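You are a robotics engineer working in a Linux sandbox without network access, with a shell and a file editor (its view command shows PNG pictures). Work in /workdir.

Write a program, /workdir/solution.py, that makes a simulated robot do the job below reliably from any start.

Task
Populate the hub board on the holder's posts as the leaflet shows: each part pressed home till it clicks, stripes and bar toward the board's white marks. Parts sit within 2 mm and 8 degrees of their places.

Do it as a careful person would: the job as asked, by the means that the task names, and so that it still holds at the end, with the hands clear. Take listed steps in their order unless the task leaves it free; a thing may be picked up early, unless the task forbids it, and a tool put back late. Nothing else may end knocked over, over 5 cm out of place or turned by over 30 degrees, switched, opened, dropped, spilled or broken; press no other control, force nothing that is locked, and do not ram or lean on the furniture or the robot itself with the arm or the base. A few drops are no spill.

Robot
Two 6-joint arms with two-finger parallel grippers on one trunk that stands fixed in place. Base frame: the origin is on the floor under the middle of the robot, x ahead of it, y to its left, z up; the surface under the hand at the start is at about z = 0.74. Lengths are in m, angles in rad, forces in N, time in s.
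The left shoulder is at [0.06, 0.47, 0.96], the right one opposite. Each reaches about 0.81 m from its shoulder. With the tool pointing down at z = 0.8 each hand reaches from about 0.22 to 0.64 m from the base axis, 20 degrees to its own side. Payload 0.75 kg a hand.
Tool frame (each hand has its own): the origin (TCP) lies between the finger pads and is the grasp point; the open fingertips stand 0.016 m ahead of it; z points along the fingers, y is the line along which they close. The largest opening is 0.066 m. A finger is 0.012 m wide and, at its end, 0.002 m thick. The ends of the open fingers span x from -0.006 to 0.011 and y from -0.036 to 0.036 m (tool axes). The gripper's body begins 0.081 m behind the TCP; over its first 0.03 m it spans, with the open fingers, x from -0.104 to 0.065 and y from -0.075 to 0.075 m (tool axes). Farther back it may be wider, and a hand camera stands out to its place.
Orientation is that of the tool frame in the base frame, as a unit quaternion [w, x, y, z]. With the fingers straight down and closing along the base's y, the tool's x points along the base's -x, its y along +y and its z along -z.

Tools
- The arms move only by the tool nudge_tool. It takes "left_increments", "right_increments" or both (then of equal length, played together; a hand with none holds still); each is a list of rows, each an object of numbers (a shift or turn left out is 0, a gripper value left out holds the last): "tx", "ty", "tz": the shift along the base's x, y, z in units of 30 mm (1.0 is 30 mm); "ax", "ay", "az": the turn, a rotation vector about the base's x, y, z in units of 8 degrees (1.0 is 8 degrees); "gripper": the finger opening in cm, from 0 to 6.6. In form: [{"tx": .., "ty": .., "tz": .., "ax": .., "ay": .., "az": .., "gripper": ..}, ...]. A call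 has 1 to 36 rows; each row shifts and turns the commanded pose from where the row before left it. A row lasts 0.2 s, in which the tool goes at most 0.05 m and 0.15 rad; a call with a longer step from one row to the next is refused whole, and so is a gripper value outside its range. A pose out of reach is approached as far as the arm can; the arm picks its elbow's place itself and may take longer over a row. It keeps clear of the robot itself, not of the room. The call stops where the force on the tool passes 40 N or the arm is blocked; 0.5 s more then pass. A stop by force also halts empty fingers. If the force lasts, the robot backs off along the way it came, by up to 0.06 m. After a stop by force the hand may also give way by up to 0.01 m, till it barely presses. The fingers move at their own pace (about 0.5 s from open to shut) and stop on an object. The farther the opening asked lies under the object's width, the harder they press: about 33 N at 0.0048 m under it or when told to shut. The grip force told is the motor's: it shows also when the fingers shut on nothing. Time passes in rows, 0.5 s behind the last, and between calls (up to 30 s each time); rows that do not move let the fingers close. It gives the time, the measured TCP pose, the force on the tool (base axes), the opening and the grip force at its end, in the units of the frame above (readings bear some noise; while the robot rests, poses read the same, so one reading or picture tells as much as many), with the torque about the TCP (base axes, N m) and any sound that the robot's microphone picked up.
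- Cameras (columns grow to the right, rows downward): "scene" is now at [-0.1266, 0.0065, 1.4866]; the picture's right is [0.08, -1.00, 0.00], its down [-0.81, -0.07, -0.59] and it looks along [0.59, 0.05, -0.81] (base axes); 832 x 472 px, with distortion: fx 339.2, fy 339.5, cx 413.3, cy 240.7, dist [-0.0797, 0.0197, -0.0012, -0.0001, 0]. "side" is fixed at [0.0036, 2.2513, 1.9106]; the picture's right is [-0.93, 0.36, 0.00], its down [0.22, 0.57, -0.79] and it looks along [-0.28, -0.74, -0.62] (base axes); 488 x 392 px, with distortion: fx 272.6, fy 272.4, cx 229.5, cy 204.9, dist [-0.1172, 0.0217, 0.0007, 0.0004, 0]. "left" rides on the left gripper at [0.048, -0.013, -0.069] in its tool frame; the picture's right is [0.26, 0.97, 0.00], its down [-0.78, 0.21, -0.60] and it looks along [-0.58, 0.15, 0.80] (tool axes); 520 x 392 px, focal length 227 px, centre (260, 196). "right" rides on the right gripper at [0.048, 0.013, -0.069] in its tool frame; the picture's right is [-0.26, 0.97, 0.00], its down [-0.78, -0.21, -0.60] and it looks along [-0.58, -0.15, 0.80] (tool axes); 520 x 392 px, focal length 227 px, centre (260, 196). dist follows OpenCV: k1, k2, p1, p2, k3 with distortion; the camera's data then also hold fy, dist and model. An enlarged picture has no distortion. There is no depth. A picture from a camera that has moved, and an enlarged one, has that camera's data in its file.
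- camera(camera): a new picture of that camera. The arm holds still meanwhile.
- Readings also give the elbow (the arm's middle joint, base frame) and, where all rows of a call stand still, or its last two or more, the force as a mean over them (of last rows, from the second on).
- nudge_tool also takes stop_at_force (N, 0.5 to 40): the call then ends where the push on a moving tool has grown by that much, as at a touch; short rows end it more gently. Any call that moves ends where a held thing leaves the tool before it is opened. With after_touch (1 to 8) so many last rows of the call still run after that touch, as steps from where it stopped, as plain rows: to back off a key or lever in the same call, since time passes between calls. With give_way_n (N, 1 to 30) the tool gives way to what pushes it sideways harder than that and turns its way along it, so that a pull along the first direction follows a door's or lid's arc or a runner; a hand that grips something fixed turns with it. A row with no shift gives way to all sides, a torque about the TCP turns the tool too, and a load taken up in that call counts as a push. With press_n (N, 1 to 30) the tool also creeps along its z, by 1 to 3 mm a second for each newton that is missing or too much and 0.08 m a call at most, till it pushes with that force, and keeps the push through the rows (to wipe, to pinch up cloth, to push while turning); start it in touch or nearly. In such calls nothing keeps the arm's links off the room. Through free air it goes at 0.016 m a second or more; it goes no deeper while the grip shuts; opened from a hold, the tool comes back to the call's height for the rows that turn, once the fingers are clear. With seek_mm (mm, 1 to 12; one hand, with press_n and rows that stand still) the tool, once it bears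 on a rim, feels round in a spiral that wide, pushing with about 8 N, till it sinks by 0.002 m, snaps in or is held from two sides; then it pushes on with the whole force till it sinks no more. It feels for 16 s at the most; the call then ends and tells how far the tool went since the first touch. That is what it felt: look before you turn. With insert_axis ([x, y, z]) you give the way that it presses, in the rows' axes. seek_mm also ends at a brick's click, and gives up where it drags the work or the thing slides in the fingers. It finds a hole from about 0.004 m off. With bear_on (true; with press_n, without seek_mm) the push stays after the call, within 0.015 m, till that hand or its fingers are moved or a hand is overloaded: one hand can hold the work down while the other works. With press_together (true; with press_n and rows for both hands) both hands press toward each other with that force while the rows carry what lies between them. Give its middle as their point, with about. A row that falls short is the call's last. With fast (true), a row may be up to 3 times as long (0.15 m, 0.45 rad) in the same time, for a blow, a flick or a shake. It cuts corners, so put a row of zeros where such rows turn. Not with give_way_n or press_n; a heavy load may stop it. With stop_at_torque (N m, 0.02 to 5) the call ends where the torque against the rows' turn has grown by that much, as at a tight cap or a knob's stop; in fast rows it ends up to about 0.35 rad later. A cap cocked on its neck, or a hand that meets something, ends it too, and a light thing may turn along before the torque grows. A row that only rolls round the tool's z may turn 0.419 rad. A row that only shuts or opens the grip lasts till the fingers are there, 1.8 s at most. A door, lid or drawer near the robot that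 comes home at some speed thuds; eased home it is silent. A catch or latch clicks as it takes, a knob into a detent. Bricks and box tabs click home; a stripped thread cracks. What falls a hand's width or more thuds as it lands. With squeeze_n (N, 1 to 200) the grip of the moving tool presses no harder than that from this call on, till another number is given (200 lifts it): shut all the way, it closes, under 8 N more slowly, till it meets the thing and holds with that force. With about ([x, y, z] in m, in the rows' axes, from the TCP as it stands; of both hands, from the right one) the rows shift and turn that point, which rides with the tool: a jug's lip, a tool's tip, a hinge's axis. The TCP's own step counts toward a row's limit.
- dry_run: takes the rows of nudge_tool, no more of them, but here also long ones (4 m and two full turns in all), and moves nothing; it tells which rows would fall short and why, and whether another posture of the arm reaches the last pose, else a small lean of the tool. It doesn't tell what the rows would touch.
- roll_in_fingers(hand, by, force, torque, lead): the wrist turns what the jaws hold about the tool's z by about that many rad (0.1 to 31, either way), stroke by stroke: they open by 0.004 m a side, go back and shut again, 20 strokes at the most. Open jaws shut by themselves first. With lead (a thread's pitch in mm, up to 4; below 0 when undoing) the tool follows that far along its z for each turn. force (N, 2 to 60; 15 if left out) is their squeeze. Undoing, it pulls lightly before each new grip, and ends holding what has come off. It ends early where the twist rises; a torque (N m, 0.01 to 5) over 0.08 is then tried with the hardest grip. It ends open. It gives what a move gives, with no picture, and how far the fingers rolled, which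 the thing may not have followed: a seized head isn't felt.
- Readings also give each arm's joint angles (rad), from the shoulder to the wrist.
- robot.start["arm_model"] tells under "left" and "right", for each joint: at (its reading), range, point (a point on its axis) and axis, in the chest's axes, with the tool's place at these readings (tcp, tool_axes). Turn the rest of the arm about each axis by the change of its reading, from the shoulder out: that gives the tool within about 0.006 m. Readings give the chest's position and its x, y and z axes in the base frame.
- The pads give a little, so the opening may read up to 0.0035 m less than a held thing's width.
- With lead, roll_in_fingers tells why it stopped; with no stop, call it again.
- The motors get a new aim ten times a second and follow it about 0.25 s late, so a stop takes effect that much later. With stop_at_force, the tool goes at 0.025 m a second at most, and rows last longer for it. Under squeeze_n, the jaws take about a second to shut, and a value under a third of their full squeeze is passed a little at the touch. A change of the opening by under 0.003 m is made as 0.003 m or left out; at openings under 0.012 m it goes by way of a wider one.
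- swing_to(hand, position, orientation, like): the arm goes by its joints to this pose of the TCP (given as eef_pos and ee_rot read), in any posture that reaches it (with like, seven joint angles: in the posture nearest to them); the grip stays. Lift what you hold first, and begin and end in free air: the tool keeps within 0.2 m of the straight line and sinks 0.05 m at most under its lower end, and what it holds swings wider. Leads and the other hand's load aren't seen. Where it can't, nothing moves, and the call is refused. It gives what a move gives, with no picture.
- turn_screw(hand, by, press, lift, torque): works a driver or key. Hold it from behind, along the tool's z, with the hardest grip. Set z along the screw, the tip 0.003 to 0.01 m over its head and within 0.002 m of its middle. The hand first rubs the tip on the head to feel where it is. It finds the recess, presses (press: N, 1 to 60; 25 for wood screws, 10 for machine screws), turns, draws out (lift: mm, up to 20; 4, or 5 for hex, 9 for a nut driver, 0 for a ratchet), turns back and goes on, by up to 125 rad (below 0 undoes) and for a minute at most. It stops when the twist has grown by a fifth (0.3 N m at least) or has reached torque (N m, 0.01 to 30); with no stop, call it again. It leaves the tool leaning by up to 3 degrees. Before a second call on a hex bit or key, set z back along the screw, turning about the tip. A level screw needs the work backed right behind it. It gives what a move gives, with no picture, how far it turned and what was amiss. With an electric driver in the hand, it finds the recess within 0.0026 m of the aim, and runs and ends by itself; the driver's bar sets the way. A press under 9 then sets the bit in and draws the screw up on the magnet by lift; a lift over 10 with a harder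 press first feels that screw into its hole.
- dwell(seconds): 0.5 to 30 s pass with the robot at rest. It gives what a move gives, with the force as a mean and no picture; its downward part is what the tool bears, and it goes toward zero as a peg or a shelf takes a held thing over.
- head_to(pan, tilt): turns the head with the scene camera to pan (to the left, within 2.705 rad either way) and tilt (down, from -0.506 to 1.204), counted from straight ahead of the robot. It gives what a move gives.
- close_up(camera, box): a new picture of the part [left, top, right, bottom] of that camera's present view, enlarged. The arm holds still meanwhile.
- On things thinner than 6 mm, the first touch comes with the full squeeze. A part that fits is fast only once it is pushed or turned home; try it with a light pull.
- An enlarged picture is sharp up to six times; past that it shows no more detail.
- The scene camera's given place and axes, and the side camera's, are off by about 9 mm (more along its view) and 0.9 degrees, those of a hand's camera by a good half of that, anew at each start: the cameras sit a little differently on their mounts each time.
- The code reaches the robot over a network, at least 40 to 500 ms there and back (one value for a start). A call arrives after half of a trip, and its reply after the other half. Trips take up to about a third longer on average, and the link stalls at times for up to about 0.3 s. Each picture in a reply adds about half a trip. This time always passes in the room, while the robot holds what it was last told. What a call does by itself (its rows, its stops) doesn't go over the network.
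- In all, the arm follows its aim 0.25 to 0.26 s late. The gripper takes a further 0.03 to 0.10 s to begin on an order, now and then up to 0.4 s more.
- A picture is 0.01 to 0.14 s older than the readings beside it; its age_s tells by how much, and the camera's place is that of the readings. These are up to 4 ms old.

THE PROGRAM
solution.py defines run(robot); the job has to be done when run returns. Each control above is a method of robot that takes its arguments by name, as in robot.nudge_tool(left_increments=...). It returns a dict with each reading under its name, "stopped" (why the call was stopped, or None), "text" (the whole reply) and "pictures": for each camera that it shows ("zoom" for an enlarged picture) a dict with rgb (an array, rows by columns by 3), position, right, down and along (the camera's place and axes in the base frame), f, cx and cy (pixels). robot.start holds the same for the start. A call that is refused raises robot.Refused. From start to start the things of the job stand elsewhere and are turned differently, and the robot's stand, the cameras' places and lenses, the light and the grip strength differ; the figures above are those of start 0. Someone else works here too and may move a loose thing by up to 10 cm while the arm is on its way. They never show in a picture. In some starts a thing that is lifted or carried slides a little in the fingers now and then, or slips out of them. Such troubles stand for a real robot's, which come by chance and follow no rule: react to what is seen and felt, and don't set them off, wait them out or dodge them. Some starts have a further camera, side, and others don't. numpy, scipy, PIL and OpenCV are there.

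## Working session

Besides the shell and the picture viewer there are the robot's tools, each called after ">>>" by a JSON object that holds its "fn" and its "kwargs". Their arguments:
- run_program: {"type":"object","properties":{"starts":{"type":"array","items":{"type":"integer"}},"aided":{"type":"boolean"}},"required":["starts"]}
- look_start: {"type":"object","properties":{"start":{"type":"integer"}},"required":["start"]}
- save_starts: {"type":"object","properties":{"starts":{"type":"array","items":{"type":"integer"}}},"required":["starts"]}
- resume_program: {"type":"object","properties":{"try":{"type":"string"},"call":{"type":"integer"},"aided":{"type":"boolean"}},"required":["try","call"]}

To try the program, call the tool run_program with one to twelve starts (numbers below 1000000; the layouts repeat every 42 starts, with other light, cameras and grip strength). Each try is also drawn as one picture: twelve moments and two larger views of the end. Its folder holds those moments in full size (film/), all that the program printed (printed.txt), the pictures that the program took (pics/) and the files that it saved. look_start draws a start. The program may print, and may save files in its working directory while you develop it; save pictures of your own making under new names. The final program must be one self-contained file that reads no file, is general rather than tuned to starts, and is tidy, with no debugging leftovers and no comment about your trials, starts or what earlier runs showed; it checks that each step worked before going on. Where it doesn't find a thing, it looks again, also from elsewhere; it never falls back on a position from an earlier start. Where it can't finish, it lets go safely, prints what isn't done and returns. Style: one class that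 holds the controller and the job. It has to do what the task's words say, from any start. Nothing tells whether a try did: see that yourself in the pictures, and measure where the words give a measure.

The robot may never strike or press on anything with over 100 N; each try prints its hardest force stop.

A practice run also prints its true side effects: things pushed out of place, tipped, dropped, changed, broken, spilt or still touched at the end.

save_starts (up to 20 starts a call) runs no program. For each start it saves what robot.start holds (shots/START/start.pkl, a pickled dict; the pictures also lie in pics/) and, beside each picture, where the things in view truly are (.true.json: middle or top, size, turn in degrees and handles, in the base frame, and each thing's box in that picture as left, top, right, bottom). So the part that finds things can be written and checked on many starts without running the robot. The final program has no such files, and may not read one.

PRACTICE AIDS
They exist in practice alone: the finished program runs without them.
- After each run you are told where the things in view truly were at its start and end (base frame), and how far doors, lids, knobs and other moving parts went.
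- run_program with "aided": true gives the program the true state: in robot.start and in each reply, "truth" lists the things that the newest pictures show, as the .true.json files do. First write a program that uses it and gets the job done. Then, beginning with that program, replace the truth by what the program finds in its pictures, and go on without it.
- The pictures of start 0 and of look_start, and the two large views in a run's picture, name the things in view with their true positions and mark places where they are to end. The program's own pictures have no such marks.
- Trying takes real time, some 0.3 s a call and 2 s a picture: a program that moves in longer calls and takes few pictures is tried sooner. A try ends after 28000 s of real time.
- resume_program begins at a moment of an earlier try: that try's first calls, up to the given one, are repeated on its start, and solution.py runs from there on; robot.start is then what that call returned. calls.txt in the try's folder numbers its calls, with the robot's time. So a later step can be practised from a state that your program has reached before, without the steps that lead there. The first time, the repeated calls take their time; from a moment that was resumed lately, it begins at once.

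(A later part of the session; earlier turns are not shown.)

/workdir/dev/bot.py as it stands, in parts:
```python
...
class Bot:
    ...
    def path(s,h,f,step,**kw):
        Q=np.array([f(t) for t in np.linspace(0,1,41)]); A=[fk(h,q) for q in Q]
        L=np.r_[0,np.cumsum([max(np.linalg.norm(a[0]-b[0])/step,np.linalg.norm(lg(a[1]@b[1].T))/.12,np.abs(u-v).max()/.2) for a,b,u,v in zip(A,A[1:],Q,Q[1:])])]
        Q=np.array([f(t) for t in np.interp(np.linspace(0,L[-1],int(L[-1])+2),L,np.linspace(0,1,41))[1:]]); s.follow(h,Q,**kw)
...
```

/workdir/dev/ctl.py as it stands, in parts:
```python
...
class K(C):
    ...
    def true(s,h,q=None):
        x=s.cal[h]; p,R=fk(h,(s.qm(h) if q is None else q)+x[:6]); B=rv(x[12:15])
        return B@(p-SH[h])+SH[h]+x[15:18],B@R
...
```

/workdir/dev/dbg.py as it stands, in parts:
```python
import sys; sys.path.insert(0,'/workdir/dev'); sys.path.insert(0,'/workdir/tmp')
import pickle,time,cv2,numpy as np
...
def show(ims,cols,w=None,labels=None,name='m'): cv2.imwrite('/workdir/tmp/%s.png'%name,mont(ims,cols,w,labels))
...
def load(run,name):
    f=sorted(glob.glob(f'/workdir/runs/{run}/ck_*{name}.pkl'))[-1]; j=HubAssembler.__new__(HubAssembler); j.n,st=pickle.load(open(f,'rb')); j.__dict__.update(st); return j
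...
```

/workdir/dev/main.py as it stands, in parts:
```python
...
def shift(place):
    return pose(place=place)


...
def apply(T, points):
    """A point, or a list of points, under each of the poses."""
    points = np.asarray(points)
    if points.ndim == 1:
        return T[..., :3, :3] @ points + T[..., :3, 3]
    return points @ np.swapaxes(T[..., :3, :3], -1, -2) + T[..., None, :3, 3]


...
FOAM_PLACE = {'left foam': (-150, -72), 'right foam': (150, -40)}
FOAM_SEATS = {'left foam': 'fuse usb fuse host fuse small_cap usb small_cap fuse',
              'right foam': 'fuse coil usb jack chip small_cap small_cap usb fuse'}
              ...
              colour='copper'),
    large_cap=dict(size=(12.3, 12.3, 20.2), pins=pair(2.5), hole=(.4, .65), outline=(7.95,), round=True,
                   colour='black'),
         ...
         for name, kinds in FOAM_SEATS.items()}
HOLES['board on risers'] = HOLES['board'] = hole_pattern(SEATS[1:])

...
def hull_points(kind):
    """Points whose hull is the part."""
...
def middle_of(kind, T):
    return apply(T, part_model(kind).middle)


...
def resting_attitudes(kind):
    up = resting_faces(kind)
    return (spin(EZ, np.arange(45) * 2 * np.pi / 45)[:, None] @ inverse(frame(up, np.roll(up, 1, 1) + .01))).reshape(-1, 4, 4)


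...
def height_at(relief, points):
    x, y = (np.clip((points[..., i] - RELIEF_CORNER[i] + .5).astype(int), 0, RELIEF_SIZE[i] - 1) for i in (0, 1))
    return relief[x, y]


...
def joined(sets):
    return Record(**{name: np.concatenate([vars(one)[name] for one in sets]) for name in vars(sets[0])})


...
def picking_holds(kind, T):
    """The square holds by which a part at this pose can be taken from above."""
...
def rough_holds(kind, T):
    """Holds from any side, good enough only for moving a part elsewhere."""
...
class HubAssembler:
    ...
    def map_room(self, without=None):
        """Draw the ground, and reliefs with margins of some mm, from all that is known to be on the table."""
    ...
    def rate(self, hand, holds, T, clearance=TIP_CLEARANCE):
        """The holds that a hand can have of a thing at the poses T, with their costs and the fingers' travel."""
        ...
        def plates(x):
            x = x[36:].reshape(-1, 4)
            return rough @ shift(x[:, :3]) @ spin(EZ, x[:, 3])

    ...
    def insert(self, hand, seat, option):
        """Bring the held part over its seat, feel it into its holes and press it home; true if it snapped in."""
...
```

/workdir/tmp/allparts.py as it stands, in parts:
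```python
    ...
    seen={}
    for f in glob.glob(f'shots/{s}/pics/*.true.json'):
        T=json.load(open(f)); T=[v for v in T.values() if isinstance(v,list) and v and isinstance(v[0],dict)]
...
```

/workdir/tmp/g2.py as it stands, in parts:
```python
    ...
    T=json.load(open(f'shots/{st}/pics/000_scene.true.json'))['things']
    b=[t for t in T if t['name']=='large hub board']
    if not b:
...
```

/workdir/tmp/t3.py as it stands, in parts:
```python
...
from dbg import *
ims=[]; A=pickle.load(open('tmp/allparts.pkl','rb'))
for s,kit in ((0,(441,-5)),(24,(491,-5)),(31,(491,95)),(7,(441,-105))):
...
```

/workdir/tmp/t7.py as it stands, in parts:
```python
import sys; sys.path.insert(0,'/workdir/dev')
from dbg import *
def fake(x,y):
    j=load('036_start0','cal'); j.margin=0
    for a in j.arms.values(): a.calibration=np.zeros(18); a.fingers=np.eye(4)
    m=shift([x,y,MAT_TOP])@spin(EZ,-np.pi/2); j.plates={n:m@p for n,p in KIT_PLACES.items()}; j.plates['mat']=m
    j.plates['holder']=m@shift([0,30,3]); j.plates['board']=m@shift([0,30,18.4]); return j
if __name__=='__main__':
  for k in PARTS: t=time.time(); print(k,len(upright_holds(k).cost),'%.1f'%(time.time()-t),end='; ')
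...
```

```bash
cd /workdir && cat > tmp/t9.py <<'E'
import sys,json; sys.path.insert(0,'/workdir/dev'); sys.path.insert(0,'/workdir/tmp')
from t7 import *
A=pickle.load(open('tmp/allparts.pkl','rb'))
K={'upright usb socket':'usb','small capacitor':'small_cap','square usb socket':'host','box fuse':'fuse','large capacitor':'large_cap','tall crystal':'crystal','power jack':'jack','chip module':'chip','choke coil':'coil'}
def kit(s):
    for f in glob.glob(f'shots/{s}/pics/*.true.json'):
        for t in json.load(open(f))['things']:
            if t['name']=='large hub board': return t['centre'][0]*1e3-75,t['centre'][1]*1e3-150
rng=np.random.default_rng(0)
def part_at(j,k,p,rng):
    T=resting_attitudes(k); T=T[np.abs(T[:,2,2])>.5] if k=='chip' else T[(np.abs(T[:,2,2])<.5)&(PARTS[k].round|(np.abs(T[:,2,1])>.5))]
    T=T[rng.integers(len(T))]; T=shift(np.r_[p[:2],0]-middle_of(k,T))@T; P=apply(T,hull_points(k)); return Record(kind=k,pose=shift(-(P[:,2]-height_at(j.ground,P)).min()*EZ)@T)
def best(j,part):
    j.map_room(); H=joined([Record(hold=h.hold,width=h.width,cost=h.cost) for h in (picking_holds(part.kind,part.pose),rough_holds(part.kind,part.pose))])
    return min(j.rate(h,H,part.pose).cost.min(initial=99) for h in HANDS)
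if __name__=='__main__':
  for a in sorted(A,key=lambda a:-a[5])[:int(sys.argv[1])]:
    if a[0]>41: continue
    x,y=kit(a[0]); j=fake(x,y); j.setbacks=0; j.map_room(); k=K[a[1]]; out=''
    for r in range(2):
        part=part_at(j,k,np.array(a[2:5]),rng); home=j.plates['board']; j.filled=(); j.plates['board']=j.plates['board on risers']; out+=' | %4.1f'%best(j,part); j.plates['board']=home; out+=' %4.1f'%best(j,part)
        j.filled=tuple(SEATS[:[s[0] for s in SEATS].index(k)]); out+=' %4.1f'%best(j,part)
    print('%2d (%d,%d) %-9s %s r%d'%(a[0],x,y,k,np.array(a[2:5]),a[5]),out)
E
python tmp/t9.py 45
```

```text
24 (491,-5) crystal   [616.  -6. 752.] r724  | 10.9 99.0 99.0 | 12.8 99.0 99.0
33 (491,45) jack      [667.  76. 745.] r723  | 99.0 99.0 99.0 | 99.0 99.0 99.0
10 (491,45) jack      [692. 126. 745.] r719  | 99.0 99.0 99.0 | 99.0 99.0 99.0
33 (491,45) crystal   [618.  19. 752.] r717  | 11.9 15.1 15.1 | 99.0 99.0 99.0
25 (491,-5) crystal   [616. -25. 752.] r712  | 12.2 12.9 12.9 | 10.2 12.9 12.9
28 (441,-5) large_cap [626.  40. 746.] r710  | 99.0 99.0 99.0 | 99.0 99.0 99.0
34 (491,95) large_cap [631.  58. 756.] r704  |  3.7  4.1  4.1 |  6.1  7.1  9.0
19 (441,-5) jack      [588. -13. 755.] r698  |  3.5  5.2  5.2 |  4.8  4.9  4.9
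38 (441,-5) crystal   [589.  20. 752.] r694  |  9.6  9.6  9.6 | 10.7 10.7 10.7
38 (441,-5) fuse      [574.  -9. 752.] r690  |  5.9  9.5  9.6 |  6.4  8.2  8.2
 2 (441,95) crystal   [562.  -1. 752.] r686  |  9.1  9.1  9.1 |  8.6  8.6  8.6
 9 (441,-5) usb       [601.  47. 751.] r686  |  6.1  6.1  6.1 | 99.0 99.0 99.0
17 (441,-5) usb       [576.  17. 753.] r686  |  2.6  2.6  2.6 |  2.5  2.5  2.5
20 (491,45) large_cap [633.  92. 756.] r686  |  2.2  2.2  2.2 |  5.0  5.3  5.3
22 (441,-5) jack      [625.  86. 749.] r683  | 10.2 10.1 10.1 |  9.9  9.8  9.8
 5 (441,95) crystal   [554.  -8. 752.] r676  |  8.2  8.2  8.2 |  6.7  6.7  6.7
34 (491,95) coil      [567. -24. 756.] r675  |  2.9  4.0  4.0 |  4.1  4.3  4.3
32 (491,45) jack      [593. -62. 755.] r671  |  1.9  1.9  1.9 |  1.1  1.1  1.1
 1 (441,95) jack      [567.  34. 755.] r668  |  3.4  3.6  3.6 |  1.7  1.7  1.8
32 (491,45) large_cap [615.  99. 756.] r667  |  1.9  1.9  1.9 |  4.1  4.1  4.3
 1 (441,95) coil      [560. -28. 756.] r667  |  2.6  2.6  2.6 |  2.5  2.5  2.5
38 (441,-5) small_cap [580.  52. 754.] r667  |  7.4  7.5  7.5 |  4.9  4.9  4.9
27 (491,45) small_cap [612.  96. 754.] r666  |  6.6  6.5  6.5 |  5.1  5.1  5.1
16 (441,95) coil      [552. -23. 756.] r664  |  2.8  2.8  2.9 |  4.2  4.2  4.2
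10 (491,45) large_cap [669. 205. 746.] r664  |  4.4  4.3  4.3 |  4.4  4.3  4.3
28 (441,-5) small_cap [578. -56. 754.] r663  |  5.1  5.2  5.2 |  5.3  5.3  5.3
19 (441,-5) usb       [597.  81. 749.] r663  |  1.0  1.0  1.0 |  1.2  1.2  1.2
31 (491,95) host      [529.  -5. 755.] r660  |  1.0  1.2  2.5 |  1.6  1.6  1.6
20 (491,45) crystal   [560. -48. 752.] r654  |  8.0  8.0  8.0 |  5.9  5.9  5.9
24 (491,-5) large_cap [651. 191. 746.] r653  |  1.1  1.1  1.1 |  4.4  4.4  4.4
 6 (441,95) small_cap [585.  81. 754.] r653  |  6.4  7.2  7.4 |  4.0  4.8  4.9
11 (491,45) chip      [595. -95. 756.] r653  | 99.0 99.0 99.0 | 99.0 99.0 99.0
26 (441,-5) usb       [610. 119. 743.] r652  |  6.6  6.3  6.3 |  7.1  6.8  6.8
37 (441,-5) jack      [570.  64. 755.] r651  |  4.5  4.4  4.4 |  5.2  5.1  5.1
21 (391,-55) small_cap [562.  59. 744.] r648  |  8.9  7.4  7.4 |  9.6  7.4  7.4
40 (441,95) usb       [533. -27. 753.] r648  |  2.3  2.5  5.2 |  2.8  4.3  5.5
 7 (441,-105) jack      [568. -70. 755.] r646  |  4.1  4.1  4.1 |  2.5  2.5  4.1
16 (441,95) jack      [509.  -8. 755.] r644  |  0.7  0.7  0.7 |  0.9  0.9  0.9
23 (441,95) chip      [550. -52. 756.] r644  |  1.0  1.0  1.0 |  1.1  1.1  1.1
18 (491,45) coil      [ 589. -103.  756.] r643  |  3.7  3.7  3.7 |  1.3  1.3  1.3
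18 (491,45) usb       [654. 222. 743.] r643  |  6.7  6.7  6.7 |  4.5  4.2  4.2
30 (441,95) usb       [573.  85. 753.] r641  |  5.4  5.4  5.4 |  1.8  1.8  1.8
34 (491,95) host      [678. 300. 745.] r640  |  5.8  5.8  5.8 |  9.9  9.4  9.4
24 (491,-5) usb       [ 610. -141.  753.] r640  |  2.1  2.1  2.1 |  5.5  5.5  5.5
 5 (441,95) jack      [574.  89. 755.] r639  |  4.2  4.2  4.2 |  0.6  0.6  0.8
```

```bash
cd /workdir && cat > tmp/t10.py <<'E'
import sys,json; sys.path.insert(0,'/workdir/dev'); sys.path.insert(0,'/workdir/tmp')
from t9 import *
ims=[]
for s in (10,33,28,22,34,11,24,9):
    st=pickle.load(open(f'shots/{s}/start.pkl','rb')); d=st['pictures']['scene']; x,y=kit(s); im=d['rgb'][...,::-1]
    c=(np.array([x+130,y,750])-1e3*np.array(d['position']))@np.c_[d['right'],d['down'],d['along']]; u,v=(c[:2]/c[2]*d['f']+[d['cx'],d['cy']]).astype(int)
    ims.append(im[max(v-100,0):v+40,u-130:u+130])
show(ims,3,520,[str(s) for s in (10,33,28,22,34,11,24,9)])
V=[(round(a[2]-kit(a[0])[0]),round(kit(a[0])[1]-a[3]),a[0]) for a in A if a[0]<42]; print(sorted(V)[-12:],sorted(V)[:6],sorted(v[1] for v in V)[:4],sorted(v[1] for v in V)[-4:])
for s in range(42):
    for f in glob.glob(f'shots/{s}/pics/*.true.json'):
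        for t in json.load(open(f))['things']:
            if 'leaflet' in t['name'] or 'stand' in t['name']: print(s,kit(s),t); break
E
python tmp/t10.py | head -20 | cut -c1-400
```

```text
[(163, -177, 18), (169, -168, 9), (169, -124, 26), (171, -114, 21), (172, -91, 5), (176, -31, 33), (178, -160, 10), (184, -91, 22), (185, -45, 28), (187, -205, 34), (189, -150, 35), (201, -81, 10)] [(-185, -199, 36), (-184, -171, 23), (-184, -27, 39), (-183, -140, 23), (-182, -110, 3), (-182, 162, 0)] [-248, -248, -238, -238] [278, 278, 281, 286]
```

View /workdir/tmp/m.png

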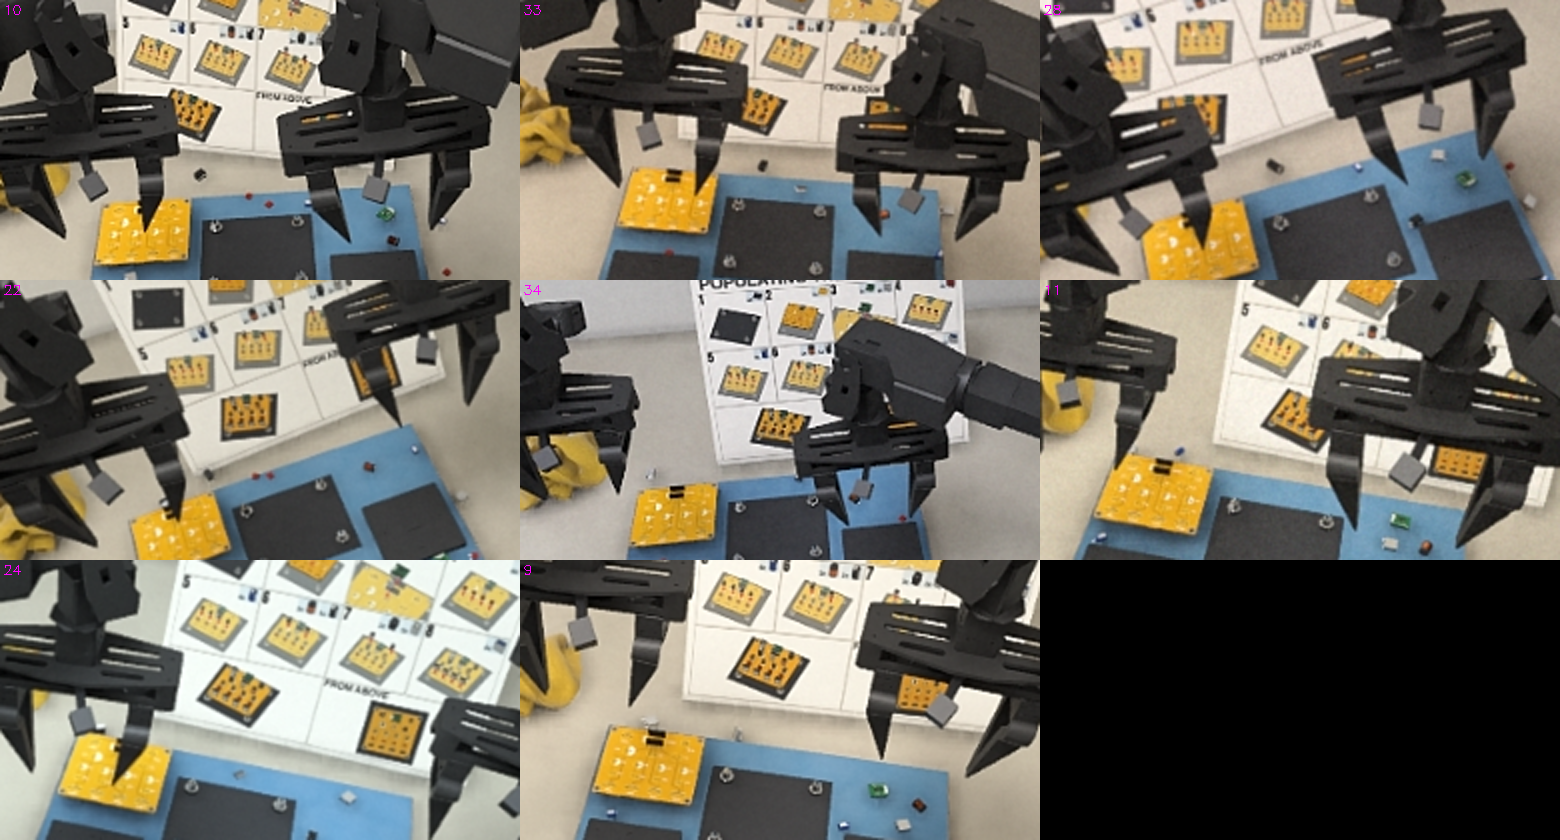

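```bash
cd /workdir; cat build.sh; wc -l src/*; cat src/a_geom.py src/b_kit.py
```

```text
#!/bin/sh
cd /workdir; cat src/*.py > dev/main.py
   283 src/a_geom.py
   249 src/b_kit.py
   340 src/c_vision.py
   192 src/d_plan.py
   423 src/e_job.py
   192 src/f_find.py
   296 src/g_parts.py
  1975 total
"""Populate the hub board on the holder's posts, in the leaflet's order.

Each arm first calibrates itself on the hole patterns of the board and the foams. Parts are found
and measured by fitting edge models to enlarged pictures. A part is picked up as it lies, passed
from hand to hand until the hold suits its seat, felt into its holes while the free hand's camera
watches, and pressed till it snaps.

Lengths are in mm, angles in rad and forces in N. Poses are 4 x 4 matrices; most helpers take
stacks of them. A part's frame has its origin under its body, z up and x along its pins.
"""
from collections import Counter
from functools import lru_cache
from itertools import product
from types import SimpleNamespace as Record

import cv2
import numpy as np
from scipy import sparse
from scipy.ndimage import map_coordinates, median_filter
from scipy.optimize import least_squares
from scipy.spatial import cKDTree
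from scipy.spatial.transform import Rotation

# ---------------------------------------------------------------- poses

EX, EY, EZ = np.eye(3)
ORIGIN = np.zeros(3)


def norm(v):
    return np.linalg.norm(v, axis=-1)


def unit(v):
    return np.asarray(v) / (norm(v)[..., None] + 1e-9)


def pose(rotation=np.eye(3), place=ORIGIN):
    out = np.zeros(np.broadcast_shapes(np.shape(rotation)[:-2], np.shape(place)[:-1]) + (4, 4))
    out[..., :3, :3], out[..., :3, 3], out[..., 3, 3] = rotation, place, 1
    return out


def shift(place):
    return pose(place=place)


def turn(vector):
    """Rotation by a rotation vector."""
    return spin(unit(vector), norm(vector))


def spin(axis, angle):
    K, angle = np.cross(np.eye(3), np.asarray(axis)[..., None, :]), np.asarray(angle)[..., None, None]
    return pose(np.eye(3) + np.sin(angle) * K + (1 - np.cos(angle)) * (K @ K))


def twist(T):
    """Rotation vector of a pose."""
    return Rotation.from_matrix(T[..., :3, :3].reshape(-1, 3, 3)).as_rotvec().reshape(T.shape[:-2] + (3,))


def inverse(T):
    R = np.swapaxes(T[..., :3, :3], -1, -2)
    return pose(R, -(R @ T[..., :3, 3:])[..., 0])


def apply(T, points):
    """A point, or a list of points, under each of the poses."""
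    points = np.asarray(points)
    if points.ndim == 1:
        return T[..., :3, :3] @ points + T[..., :3, 3]
    return points @ np.swapaxes(T[..., :3, :3], -1, -2) + T[..., None, :3, 3]


def about(rotation, point):
    return shift(point) @ rotation @ shift(-np.asarray(point))


def frame(z, x, place=ORIGIN):
    """The pose with this z axis whose x axis is nearest to x."""
    z = unit(z)
    y = unit(np.cross(z, x))
    return pose(np.stack(np.broadcast_arrays(np.cross(y, z), y, z), -1), place)


def heading(T):
    return np.arctan2(T[..., 1, 0], T[..., 0, 0])


def direction(azimuth, elevation=0.):
    c = np.cos(elevation)
    return np.stack(np.broadcast_arrays(c * np.cos(azimuth), c * np.sin(azimuth), np.sin(elevation)), -1)


def grid(*axes):
    """All combinations of the axes' values, one array for each axis."""
    return [a.ravel() for a in np.meshgrid(*axes, indexing='ij')]


# ---------------------------------------------------------------- the arms

HANDS = ('left', 'right')
OTHER = {'left': 'right', 'right': 'left'}
SIDE = {'left': 1, 'right': -1}
SHOULDER = {h: np.array([60., 470. * SIDE[h], 960.]) for h in HANDS}
SENSE = {'left': np.array([-1., 1, 1, -1, 1, -1]), 'right': np.ones(6)}
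UPPER_ARM, FOREARM, WRIST_TO_TCP, ELBOW_OFFSET = 305.8, 300., 199.7, .1961
JOINT_LOW = np.array([-3., -1.75, .5, -2.95, .2, -2.95])
JOINT_HIGH = np.array([3., 1.19, 2.9, 2.95, 2.05, 2.95])
SLACK_LOW = -np.array([3, 19, 6, 3.5, 3.5, 3.5]) * 1e-3     # how far a joint trails its aim
SLACK_HIGH = np.array([3, 13, 6, 3.5, 3.5, 3.5]) * 1e-3
PLATFORM = (216., 868.)                                     # its front and its top, with the robot's margin
STIFFNESS = np.array([170., 240, 330, 70, 170, 30]) * 1e3
CAMERA = {h: frame([-.5772, .1532 * s, .8021], [.2566 * s, .9665, 0], [47.8, -12.9 * s, -69.2])
          for h, s in SIDE.items()}
FOCAL, PICTURE = 227.4, np.array([520., 392.])


def chain(hand, q):
    """Nominal pose of the tool, and the axes and origins of the joints."""
    q = q * SENSE[hand]
    base = spin(EZ, q[..., 0])
    fore = base @ spin(EY, q[..., 1] + q[..., 2])
    roll = fore @ spin(EZ, q[..., 3])
    tool = roll @ spin(EY, q[..., 4]) @ spin(EZ, q[..., 5])
    elbow = SHOULDER[hand] + UPPER_ARM * (base @ spin(EY, q[..., 1] + ELBOW_OFFSET))[..., :3, 2]
    wrist = elbow + FOREARM * fore[..., :3, 2]
    tool[..., :3, 3] = wrist + WRIST_TO_TCP * tool[..., :3, 2]
    axes = [T[..., :3, i] for T, i in zip((base, base, base, fore, roll, tool), (2, 1, 1, 2, 1, 2))]
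    origins = np.broadcast_arrays(SHOULDER[hand], SHOULDER[hand], elbow, wrist, wrist, wrist)
    return tool, np.stack(axes, -2) * SENSE[hand][:, None], np.stack(origins, -2)


def forward(hand, q):
    return chain(hand, q)[0]


def jacobian(hand, q, point=ORIGIN):
    tool, axes, origins = chain(hand, q)
    return np.hstack([np.cross(axes, apply(tool, point) - origins), axes]).T


def backward(hand, T):
    """Nominal joint angles for a pose of the tool; the arm is stretched where that is too far."""
    w = apply(T, -WRIST_TO_TCP * EZ) - SHOULDER[hand]
    d = norm(w)
    pan, dip = np.arctan2(w[..., 1], w[..., 0]), np.arctan2(norm(w[..., :2]), w[..., 2])
    upper, fore = (np.arccos(np.clip((a * a + d * d - b * b) / (2 * a * d), -1, 1))
                   for a, b in ((UPPER_ARM, FOREARM), (FOREARM, UPPER_ARM)))
    M = inverse(spin(EZ, pan) @ spin(EY, dip + fore)) @ T
    return SENSE[hand] * np.stack([
        pan, dip - upper - ELBOW_OFFSET, fore + upper + ELBOW_OFFSET, np.arctan2(M[..., 1, 2], M[..., 0, 2]),
        np.arccos(np.clip(M[..., 2, 2], -1, 1)), np.arctan2(M[..., 2, 1], -M[..., 2, 0])], -1)


def sharpen(hand, q, q_doubt, T, turn_doubt):
    """Roughly known joint angles, improved by a reading of the tool's nominal pose."""
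    seen, weight = forward(hand, q), np.repeat([20, 1 / turn_doubt], 3)
    error = np.r_[T[:3, 3] - seen[:3, 3], twist(T @ inverse(seen))]
    A = jacobian(hand, q) * weight[:, None]
    return q + np.linalg.solve(A.T @ A + np.eye(6) / q_doubt ** 2, A.T @ (error * weight))


def eased(hand, path, pace):
    """Steps of at most pace mm along a path of joint angles, starting and ending gently."""
    T = forward(hand, path)
    rows = np.max([norm(np.diff(T[:, :3, 3], axis=0)) / pace, norm(twist(T[1:] @ inverse(T[:-1]))) / .12,
                   np.abs(np.diff(path, axis=0)).max(1) / .22], 0)
    rows = np.r_[0, np.cumsum(rows + 1e-9)]
    count = int(rows[-1] + 2 * min(rows[-1], 1)) + 1
    speed = np.minimum(np.minimum(np.arange(count), np.arange(count)[::-1]) * .4 + .25, 1)
    return np.stack([np.interp(np.cumsum(speed) / speed.sum() * rows[-1], rows, joint) for joint in path.T], -1)


def corrections(hand, x):
    """Joint offsets, true stand of the arm and true camera mount from 18 calibration values."""
    stand = shift(x[..., 15:18]) @ about(turn(x[..., 12:15]), SHOULDER[hand])
    mount = shift(x[..., 9:12]) @ about(turn(x[..., 6:9]), CAMERA[hand][:3, 3]) @ CAMERA[hand]
    return x[..., :6], stand, mount


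def camera_pose(hand, q, x):
    offsets, stand, mount = corrections(hand, x)
    return stand @ forward(hand, q + offsets) @ mount


CALIBRATION_SPREAD = np.r_[[.015] * 3, [.06] * 3, [.008] * 3, [6.] * 3, [.008] * 3, [7.] * 3]

# ---------------------------------------------------------------- the gripper's shape, in the tool's frame

TIP_LOW, TIP_HIGH, TIP_END, TIP_THICK = -1.4, 8.6, 16.1, 1.75
FLARE_LOW, FLARE_HIGH, FLARE_INNER, FLARE_OUTER = .41, .21, .105, .40
TIP = np.array([(TIP_LOW + TIP_HIGH) / 2, 0, TIP_END])
BODY = ((-27, 29, -75, 75, -101, -71), (-104, -56, -22, 22, -138, -91), (-113, -27, -22, 22, -126, -91),
        (29, 65, -24, 24, -100, -66), (-45, 45, -36, 36, -215, -101))
BALLS = np.array([(4, 0, 8, 14), (2, 0, -15, 26), (0, 0, -48, 42), (50, 0, -80, 26), (-85, 0, -113, 38),
                  (-45, 0, -110, 30), (0, 0, -135, 48), (0, 0, -195, 48)]
                 + [(0, y, -86, 33) for y in (-58, -20, 20, 58)], float)


def finger_point(side, gap, across, outward, back):
    """A point of a finger: across and outward run from 0 to 1, back counts mm from its end."""
    low, high = TIP_LOW - FLARE_LOW * back, TIP_HIGH + FLARE_HIGH * back + .11 * np.maximum(back - 20, 0)
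    inner, outer = FLARE_INNER * back, TIP_THICK + FLARE_OUTER * back
    y = side * (gap / 2 + inner + outward * (outer - inner))
    return np.stack(np.broadcast_arrays(low + across * (high - low), y, TIP_END - back), -1)


def finger_solids(gap, travel=0.):
    """Both fingers as half-spaces n.p <= c, swept from gap to gap + travel."""
    solids = []
    for side in (-1, 1):
        normals = unit([(0, 0, 1), (-1, 0, FLARE_LOW), (1, 0, FLARE_HIGH + .04), (0, -side, -FLARE_INNER),
                        (0, side, FLARE_OUTER), (0, 0, -1)])
        points = [(0, 0, TIP_END), (TIP_LOW, 0, TIP_END), (TIP_HIGH, 0, TIP_END), (0, side * gap / 2, TIP_END),
                  (0, side * ((gap + travel) / 2 + TIP_THICK), TIP_END), (0, 0, -72)]
        solids.append((normals, (normals * points).sum(1)))
    return solids


BODY_SOLIDS = [(np.kron(np.eye(3), [[-1], [1]]), np.array(box) * np.tile([-1, 1], 3)) for box in BODY]


def placed(T, solids):
    return [(normals @ T[:3, :3].T, offsets + normals @ T[:3, :3].T @ T[:3, 3]) for normals, offsets in solids]


def distance_to(solids, points):
    """A lower bound of each point's distance from the solids, below zero inside."""
    return np.min([(points @ normals.T - offsets).max(-1) for normals, offsets in solids], 0)


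@lru_cache(None)
def finger_skin(gap, travel):
    """Points on the edges of both fingers, swept from gap to gap + travel."""
    ends = [finger_point(side, gap + travel * outward, across, outward, 0.) for side in (-1, 1)
            for across, outward in product(np.linspace(0, 1, 7), np.linspace(0, 1, 4)) if across % 1 * (outward % 1) == 0]
    backs = np.array([1.3, 2.6, 4, 5.5, 7.5, 10, 13, 17, 22, 29, 38, 50])
    return np.vstack(ends + [finger_point(side, gap + travel * outward, across, outward, backs)
                             for side, across, outward in product((-1, 1), (0, 1), (0, 1))])


def body_skin(step):
    points = []
    for box in np.reshape(BODY, (-1, 3, 2)):
        p = np.stack(grid(*[np.linspace(a, b, int((b - a) / step) + 2) for a, b in box]), -1)
        points.append(p[distance_to(BODY_SOLIDS, p) > -1])
    return np.vstack(points)


BODY_SKIN = body_skin(30)
OUTLINE = np.vstack([body_skin(999), finger_point(*grid((-1, 1), [66], (0, 1), [1], [0])), [TIP + 22 * EZ]])


def arm_balls(hand, q, first=0):
    """Centres and radii of balls that enclose the hand and the forearm; the first three are the fingers."""
    tool, _, origins = chain(hand, q)
    fore = origins[..., 3:4, :] + np.linspace(.15, 1, 6)[:, None] * (origins[..., 2:3, :] - origins[..., 3:4, :])
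    return np.concatenate([apply(tool, BALLS[first:, :3]), fore], -2), np.r_[BALLS[first:, 3], [50] * 6]


def gap_between(a, b):
    """The least distance between two sets of balls."""
    return (norm(a[0][..., :, None, :] - b[0][..., None, :, :]) - a[1][:, None] - b[1]).min((-2, -1))


def over_platform(hand, q):
    """How far the arm stays above the space that the robot keeps free over its own platform."""
    centres = arm_balls(hand, q)[0]
    return np.maximum(centres[..., 2] - PLATFORM[1], 4 * (centres[..., 0] - PLATFORM[0])).min(-1)


def strain(hand, q):
    """A cost for postures near the arm's limits; infinite beyond them, or where the arm meets the robot."""
    fold = -85 * np.sin(q[:, 4]) * np.cos(q[:, 5]) - 87 * np.cos(q[:, 4])
    room = np.minimum(q - JOINT_LOW, JOINT_HIGH - q)
    cost = (np.maximum(1 - room / [.1, .1, .65, .2, .3, .2], 0) ** 2 * [1, 1, 8, 1, 1, 1]).sum(1)
    cost[(room < 0).any(1) | (fold > 95)] = np.inf
    live = np.flatnonzero(cost < np.inf)
    above = over_platform(hand, q[live])
    cost[live] += np.where(above > 3, 3 * np.maximum(1 - above / 25, 0) ** 2, np.inf)
    return cost


# ---------------------------------------------------------------- the kit

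TABLE, MAT_TOP, FOAM_TOP, HOLDER_TOP, BOARD_ON_RISERS, BOARD_ON_POSTS = 740., 750., 757.8, 753., 765.6, 768.4
SAFE_HEIGHT = 800.          # the hand's outline stays above this while it swings
MAT_SIZE, FOAM_SIZE, HOLDER_SIZE, BOARD_SIZE = (440, 300), (112, 116), (150, 140), (120, 110)
BOARD_START, HOLDER_PLACE = (-150, 75), (0, 30)
FOAM_PLACE = {'left foam': (-150, -72), 'right foam': (150, -40)}
FOAM_SEATS = {'left foam': 'fuse usb fuse host fuse small_cap usb small_cap fuse',
              'right foam': 'fuse coil usb jack chip small_cap small_cap usb fuse'}
POSTS = np.array([(u, v, 0.) for u in (-55, 55) for v in (-50, 50)])
HEADER_SIZE, HEADER_OFFSET, CHIP_SEAT = (21.4, 3., 8.5), 7.62, (0, 40)


def pair(x):
    return [(-x, 0), (x, 0)]


# size: the body; pins and fine: places of the long and the short pins; hole: radii of a long pin and its hole;
# outline: what the board prints round the seat; turns: how many ways round the part may sit.
PARTS = {name: Record(**{'round': False, 'fine': [], 'turns': 1, 'colour': None, **data}) for name, data in dict(
    chip=dict(size=(22, 19, 3.95), pins=[(2.54 * (i - 3.5), s * HEADER_OFFSET) for i in range(8) for s in (-1, 1)],
              hole=(.25, .5), outline=(23.8, 20.8), colour='green'),
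    crystal=dict(size=(10.3, 4, 13), pins=pair(2.44), hole=(.37, .65), outline=(12.6, 5.9), turns=2),
    fuse=dict(size=(8.4, 4, 8.55), pins=pair(2.54), hole=(.38, .65), outline=(9.9, 5.8), turns=2, colour='red'),
    small_cap=dict(size=(7.9, 7.9, 12), pins=pair(1.75), hole=(.35, .65), outline=(5.7,), round=True, colour='blue'),
    coil=dict(size=(12, 12, 14), pins=pair(3.75), hole=(.42, .65), outline=(6.75,), round=True, turns=2,
              colour='copper'),
    large_cap=dict(size=(12.3, 12.3, 20.2), pins=pair(2.5), hole=(.4, .65), outline=(7.95,), round=True,
                   colour='black'),
    jack=dict(size=(9.6, 10, 14.1), pins=pair(3.2) + [(0, 3.2)], hole=(.57, .9), outline=(11.5, 11.4),
              colour='black'),
    host=dict(size=(12, 10.8, 15.55), pins=pair(5.4), fine=list(product((-1.25, 1.25), (1.2, 3.4))),
              hole=(.58, .9), outline=(13.4, 12.3)),
    usb=dict(size=(14.25, 6.2, 14.5), pins=pair(6.5), fine=[(x, 2) for x in (-3.5, -1, 1, 3.5)],
             hole=(.55, .9), outline=(15.4, 7.3)),
).items()}
PIN_LENGTH, FINE_LENGTH, CHIP_PIN_LENGTH, CHIP_SPACER = 4.35, 3.5, 5., 2.35

COLUMNS = (-42, -14, 14, 42)
STEPS = [[('chip', *CHIP_SEAT), ('crystal', 0, 16)],
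         [('fuse', u, -23) for u in COLUMNS],
         [('small_cap', u, -4) for u in COLUMNS],
         [('coil', 30, 17), ('large_cap', -30, 17)],
         [('jack', 37, 41), ('host', -37, 41)],
         [('usb', u, -42) for u in COLUMNS]]
SEATS = [seat for step in STEPS for seat in step]


def pin_length(kind):
    return CHIP_PIN_LENGTH if kind == 'chip' else PIN_LENGTH


def seat_pose(seat):
    """Where a part sits when it is home, in the board's frame."""
    kind, u, v = seat
    return shift([u, v, HEADER_SIZE[2] if kind == 'chip' else 0])


def hole_pattern(seats):
    return np.array([(u + x, v + y, 0) for kind, u, v in seats for x, y in PARTS[kind].pins + PARTS[kind].fine])


HOLES = {name: hole_pattern([(kind, 40 * (i % 3 - 1), 42 * (1 - i // 3)) for i, kind in enumerate(kinds.split())])
         for name, kinds in FOAM_SEATS.items()}
HOLES['board on risers'] = HOLES['board'] = hole_pattern(SEATS[1:])

# ---------------------------------------------------------------- edge models
# An edge element is a row: place (3), tangent (3), radius if it is the limb of a rounded shape, weight.


def line(a, b, weight=1., limb=0., step=1.2):
    a, b = np.array(a, float), np.array(b, float)
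    n = max(1, round(norm(b - a) / step))
    along = (np.arange(n) + .5) / n
    return np.c_[a + along[:, None] * (b - a), np.tile([*unit(b - a), limb, weight * norm(b - a) / n], (n, 1))]


def limbs(a, b, radius, weight=1.):
    return np.vstack([line(a, b, weight, side * radius, 1.) for side in (-1, 1)])


def ring(radius, centre, weight=1., arc=(0, 2 * np.pi), step=1.2):
    length = radius * (arc[1] - arc[0])
    n = max(round(length / step), round(1.3 * (arc[1] - arc[0])))
    angle = arc[0] + (np.arange(n) + .5) * (arc[1] - arc[0]) / n
    return np.c_[centre + radius * direction(angle), direction(angle + np.pi / 2),
                 np.tile([0, weight * length / n], (n, 1))]


def rectangle(size, centre, weight=1., step=1.4):
    corners = [centre + np.array([i * size[0], j * size[1], 0]) / 2 for i, j in ((-1, -1), (1, -1), (1, 1), (-1, 1))]
    return np.vstack([line(corners[i - 1], corners[i], weight, step=step) for i in range(4)])


def box(size, foot=ORIGIN, weight=1., bevel=0.):
    corners = np.stack(grid((-1, 1), (-1, 1), (-1, 1)), -1) * (np.array(size) / 2 - bevel) + foot + size[2] / 2 * EZ
    ends = [(corners[i], corners[i | bit]) for i in range(8) for bit in (1, 2, 4) if not i & bit]
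    return np.vstack([limbs(a, b, bevel, weight) if bevel else line(a, b, weight, step=1.4) for a, b in ends])


def pin_edges(places, radius, length, weight):
    edges = np.vstack([limbs((x, y, .4 - length), (x, y, -.3), radius, weight) for x, y in places])
    edges[:, 6] *= np.clip((edges[:, 2] + length) / 2.2 + .25, 0, 1)
    return edges


def block(size, foot=ORIGIN):
    """An upright box as a solid: x, y, bottom, top, half width, half depth (0 for a cylinder)."""
    return foot[0], foot[1], foot[2], foot[2] + size[2], size[0] / 2, size[1] / 2


def edge_model(edges, solids=(), middle=ORIGIN, paint=()):
    return Record(edges=np.vstack(edges).astype(np.float32), solids=solids, middle=np.array(middle, float), paint=paint)


def sleeve(radius, angles, heights):
    """Points on a cylinder, each with its normal."""
    angle, z = grid(angles, heights)
    return np.c_[radius * direction(angle) + np.outer(z, EZ), direction(angle)]


def faces(size, foot=ORIGIN):
    """Points on a box, each with its normal."""
    a, b = grid((-.6, 0, .6), (-.6, 0, .6))
    return np.vstack([np.c_[(side * n + np.outer(a, np.roll(n, 1)) + np.outer(b, np.roll(n, 2)) + EZ) * size / 2 + foot,
                            np.tile(side * n, (len(a), 1))] for n in np.eye(3) for side in (-1, 1)])


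@lru_cache(None)
def part_model(kind):
    """Edges, solids and patches of colour (colour, weight, points with normals) of a part."""
    part = PARTS[kind]
    (width, depth, height), radius = part.size, part.size[0] / 2
    edges = [pin_edges(part.pins, part.hole[0], pin_length(kind), {'chip': .4, 'coil': 2.5}.get(kind, 1.5))]
    solids, paint, circle = [block(part.size)], [], np.arange(12) * np.pi / 6
    if part.fine:
        edges += [pin_edges(part.fine, .31, FINE_LENGTH, 1.5), rectangle(part.size, (height - 8.8) * EZ, .3)]
    if kind == 'chip':
        card, feet = (width, depth, height - CHIP_SPACER), [s * HEADER_OFFSET * EY for s in (-1, 1)]
        edges += [box(card, CHIP_SPACER * EZ)] + [box((20.3, 2.54, CHIP_SPACER), foot, .6) for foot in feet]
        solids = [block(card, CHIP_SPACER * EZ)] + [block((20.3, 2.54, CHIP_SPACER), foot) for foot in feet]
        bar = np.array([(-9.3, y, height, 0, 0, 1) for y in np.linspace(-4, 4, 9)])
        paint = [('green', 8, faces(card, CHIP_SPACER * EZ)), ('white', 25, bar), ('dim', 25, bar * [-1, 1, 1, 1, 1, 1])]
    elif kind == 'crystal':
        x = (width - depth) / 2
        for r, z, weight in ((2., height, 1), (2.35, 0, 1), (2.35, .8, .5)):
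            edges += [line((-x, s * r, z), (x, s * r, z), weight) for s in (-1, 1)]
            edges += [ring(r, (s * x, 0, z), weight, (-s * np.pi / 2, (2 - s) * np.pi / 2)) for s in (-1, 1)]
        edges += [limbs((s * x, 0, .8), (s * x, 0, height), 2.) for s in (-1, 1)]
        solids = [(0, 0, 0, height, x + .2, 2.)] + [(s * x, 0, 0, height, 2., 0) for s in (-1, 1)]
    elif kind == 'coil':
        flanges = ((0, 2.5), (height - 2.5, height))
        edges += [ring(radius, z * EZ) for z in np.ravel(flanges)] + [limbs(a * EZ, b * EZ, radius) for a, b in flanges]
        edges += [limbs(2.5 * EZ, (height - 2.5) * EZ, 5.65, .5)]
        solids = [(0, 0, a, b, radius, 0) for a, b in flanges] + [(0, 0, 0, height, 5.65, 0)]
        paint = [('copper', 20, sleeve(5.65, circle, (4, 6, 8, 10)))]
    elif part.round:
        half, low, high = .6, 2.85 if kind == 'small_cap' else 3.4, height - .52
        edges += [limbs(2.5 * EZ, (height - .3) * EZ, radius), ring(radius - .2, (height - .1) * EZ),
                  ring(radius - .25, .15 * EZ)] + [ring(radius, z * EZ, 1, (-half, half)) for z in (low, high)]
        edges += [line(radius * direction(a) + low * EZ, radius * direction(a) + high * EZ) for a in (-half, half)]
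        solids, levels = [(0, 0, .3, height - .2, radius - .2, 0)], np.linspace(low + 1, high - 1, 5)
        paint = [(part.colour, 20, sleeve(radius, circle[2:-1], levels)),
                 ('white', 15, sleeve(radius, (-.35, 0, .35), levels)),
                 ('dim', 15, sleeve(radius, np.pi + np.array([-.35, 0, .35]), levels))]
    elif kind == 'fuse':
        edges += [box(part.size, bevel=.4)]
        solids = [block((width, depth - .5, height - .5), .25 * EZ), block((width - .5, depth, height - .5), .25 * EZ),
                  block((width - .5, depth - .5, height))]
        paint = [('red', 20, faces(part.size))]
    else:
        edges += [box(part.size)]
        paint = [('black', 15, faces(part.size))] if kind == 'jack' else []
    return edge_model(edges, solids, (height - pin_length(kind)) / 2 * EZ, paint)


@lru_cache(None)
def board_model(filled=()):
    """The board's print and headers, with the parts that fill these seats standing in the way."""
    feet = [np.r_[CHIP_SEAT, 0] + s * HEADER_OFFSET * EY for s in (-1, 1)]
    edges = [box(HEADER_SIZE, foot, .7) for foot in feet] + [ring(4., post, .5) for post in POSTS]
    edges += [rectangle(BOARD_SIZE, ORIGIN, .2, 2.)]
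    for kind, u, v in SEATS:
        part, centre = PARTS[kind], np.array([u, v, 0.])
        for size in (np.array(part.outline) + margin * len(part.outline) for margin in (-.2, .2)):
            edges += [rectangle(size, centre, .4) if len(size) == 2 else ring(size[0], centre, .4, step=1.5)]
        if kind != 'chip':
            for places, r, weight in ((part.pins, part.hole[1], 1), (part.fine, .5, .3)):
                for x, y in places:
                    edges += [ring(r, centre + (x, y, 0), 2), ring(r + .6, centre + (x, y, 0), weight)]
    solids = [block(HEADER_SIZE, foot) for foot in feet]
    for seat in filled:
        x, y, low, high, a, b = block(PARTS[seat[0]].size, seat_pose(seat)[:3, 3] - .3 * EZ)
        solids.append((x, y, low, high, a, 0 if PARTS[seat[0]].round else b))
    return edge_model(edges, solids)


def finger_model(gap):
    edges, corners = [], ((0, 0), (1, 0), (1, 1), (0, 1))
    for side, i in product((-1, 1), range(4)):
        end = finger_point(side, gap, *corners[i], 0.)
        edges += [line(finger_point(side, gap, *corners[i - 1], 0.), end, 1.5, step=.9),
                  line(end, finger_point(side, gap, *corners[i], 16.), .7)]
    return edge_model(edges, middle=TIP)


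@lru_cache(None)
def holder_model():
    thickness = HOLDER_TOP - MAT_TOP
    return edge_model([box((*HOLDER_SIZE, thickness), -thickness * EZ)], [block((*HOLDER_SIZE, thickness), -thickness * EZ)])


@lru_cache(None)
def hull_points(kind):
    """Points whose hull is the part."""
    points = [(x, y, -pin_length(kind)) for x, y in PARTS[kind].pins]
    for x, y, bottom, top, a, b in part_model(kind).solids:
        rim = np.stack(grid((-a, a), (-b, b), [0]), -1) if b else a * direction(np.arange(24) * np.pi / 12)
        points += [*(rim + (x, y, bottom)), *(rim + (x, y, top))]
    return np.array(points)


def middle_of(kind, T):
    return apply(T, part_model(kind).middle)


def resting_faces(kind):
    """The directions, in a part's frame, that can point up while it rests."""
    if kind == 'chip':
        return np.array([EZ, -EZ, EY, -EY, EX, -EX])
    count = 18 if PARTS[kind].round else 4
    return np.vstack([direction(np.arange(count) * 2 * np.pi / count), -EZ, EZ])


@lru_cache(None)
def resting_attitudes(kind):
    up = resting_faces(kind)
    return (spin(EZ, np.arange(45) * 2 * np.pi / 45)[:, None] @ inverse(frame(up, np.roll(up, 1, 1) + .01))).reshape(-1, 4, 4)


def levelling(kind, T):
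    """The rotation vectors that would lay a part, at each of these poses, on the nearest face."""
    up, faces = T[..., 2, :3], resting_faces(kind)
    face = faces[np.argmax(up @ faces.T, -1)]
    if PARTS[kind].round:
        face = np.where(face[..., 2:] == 0, unit(up * [1, 1, 0]), face)
    return np.cross((T[..., :3, :3] @ face[..., None])[..., 0], EZ)
```

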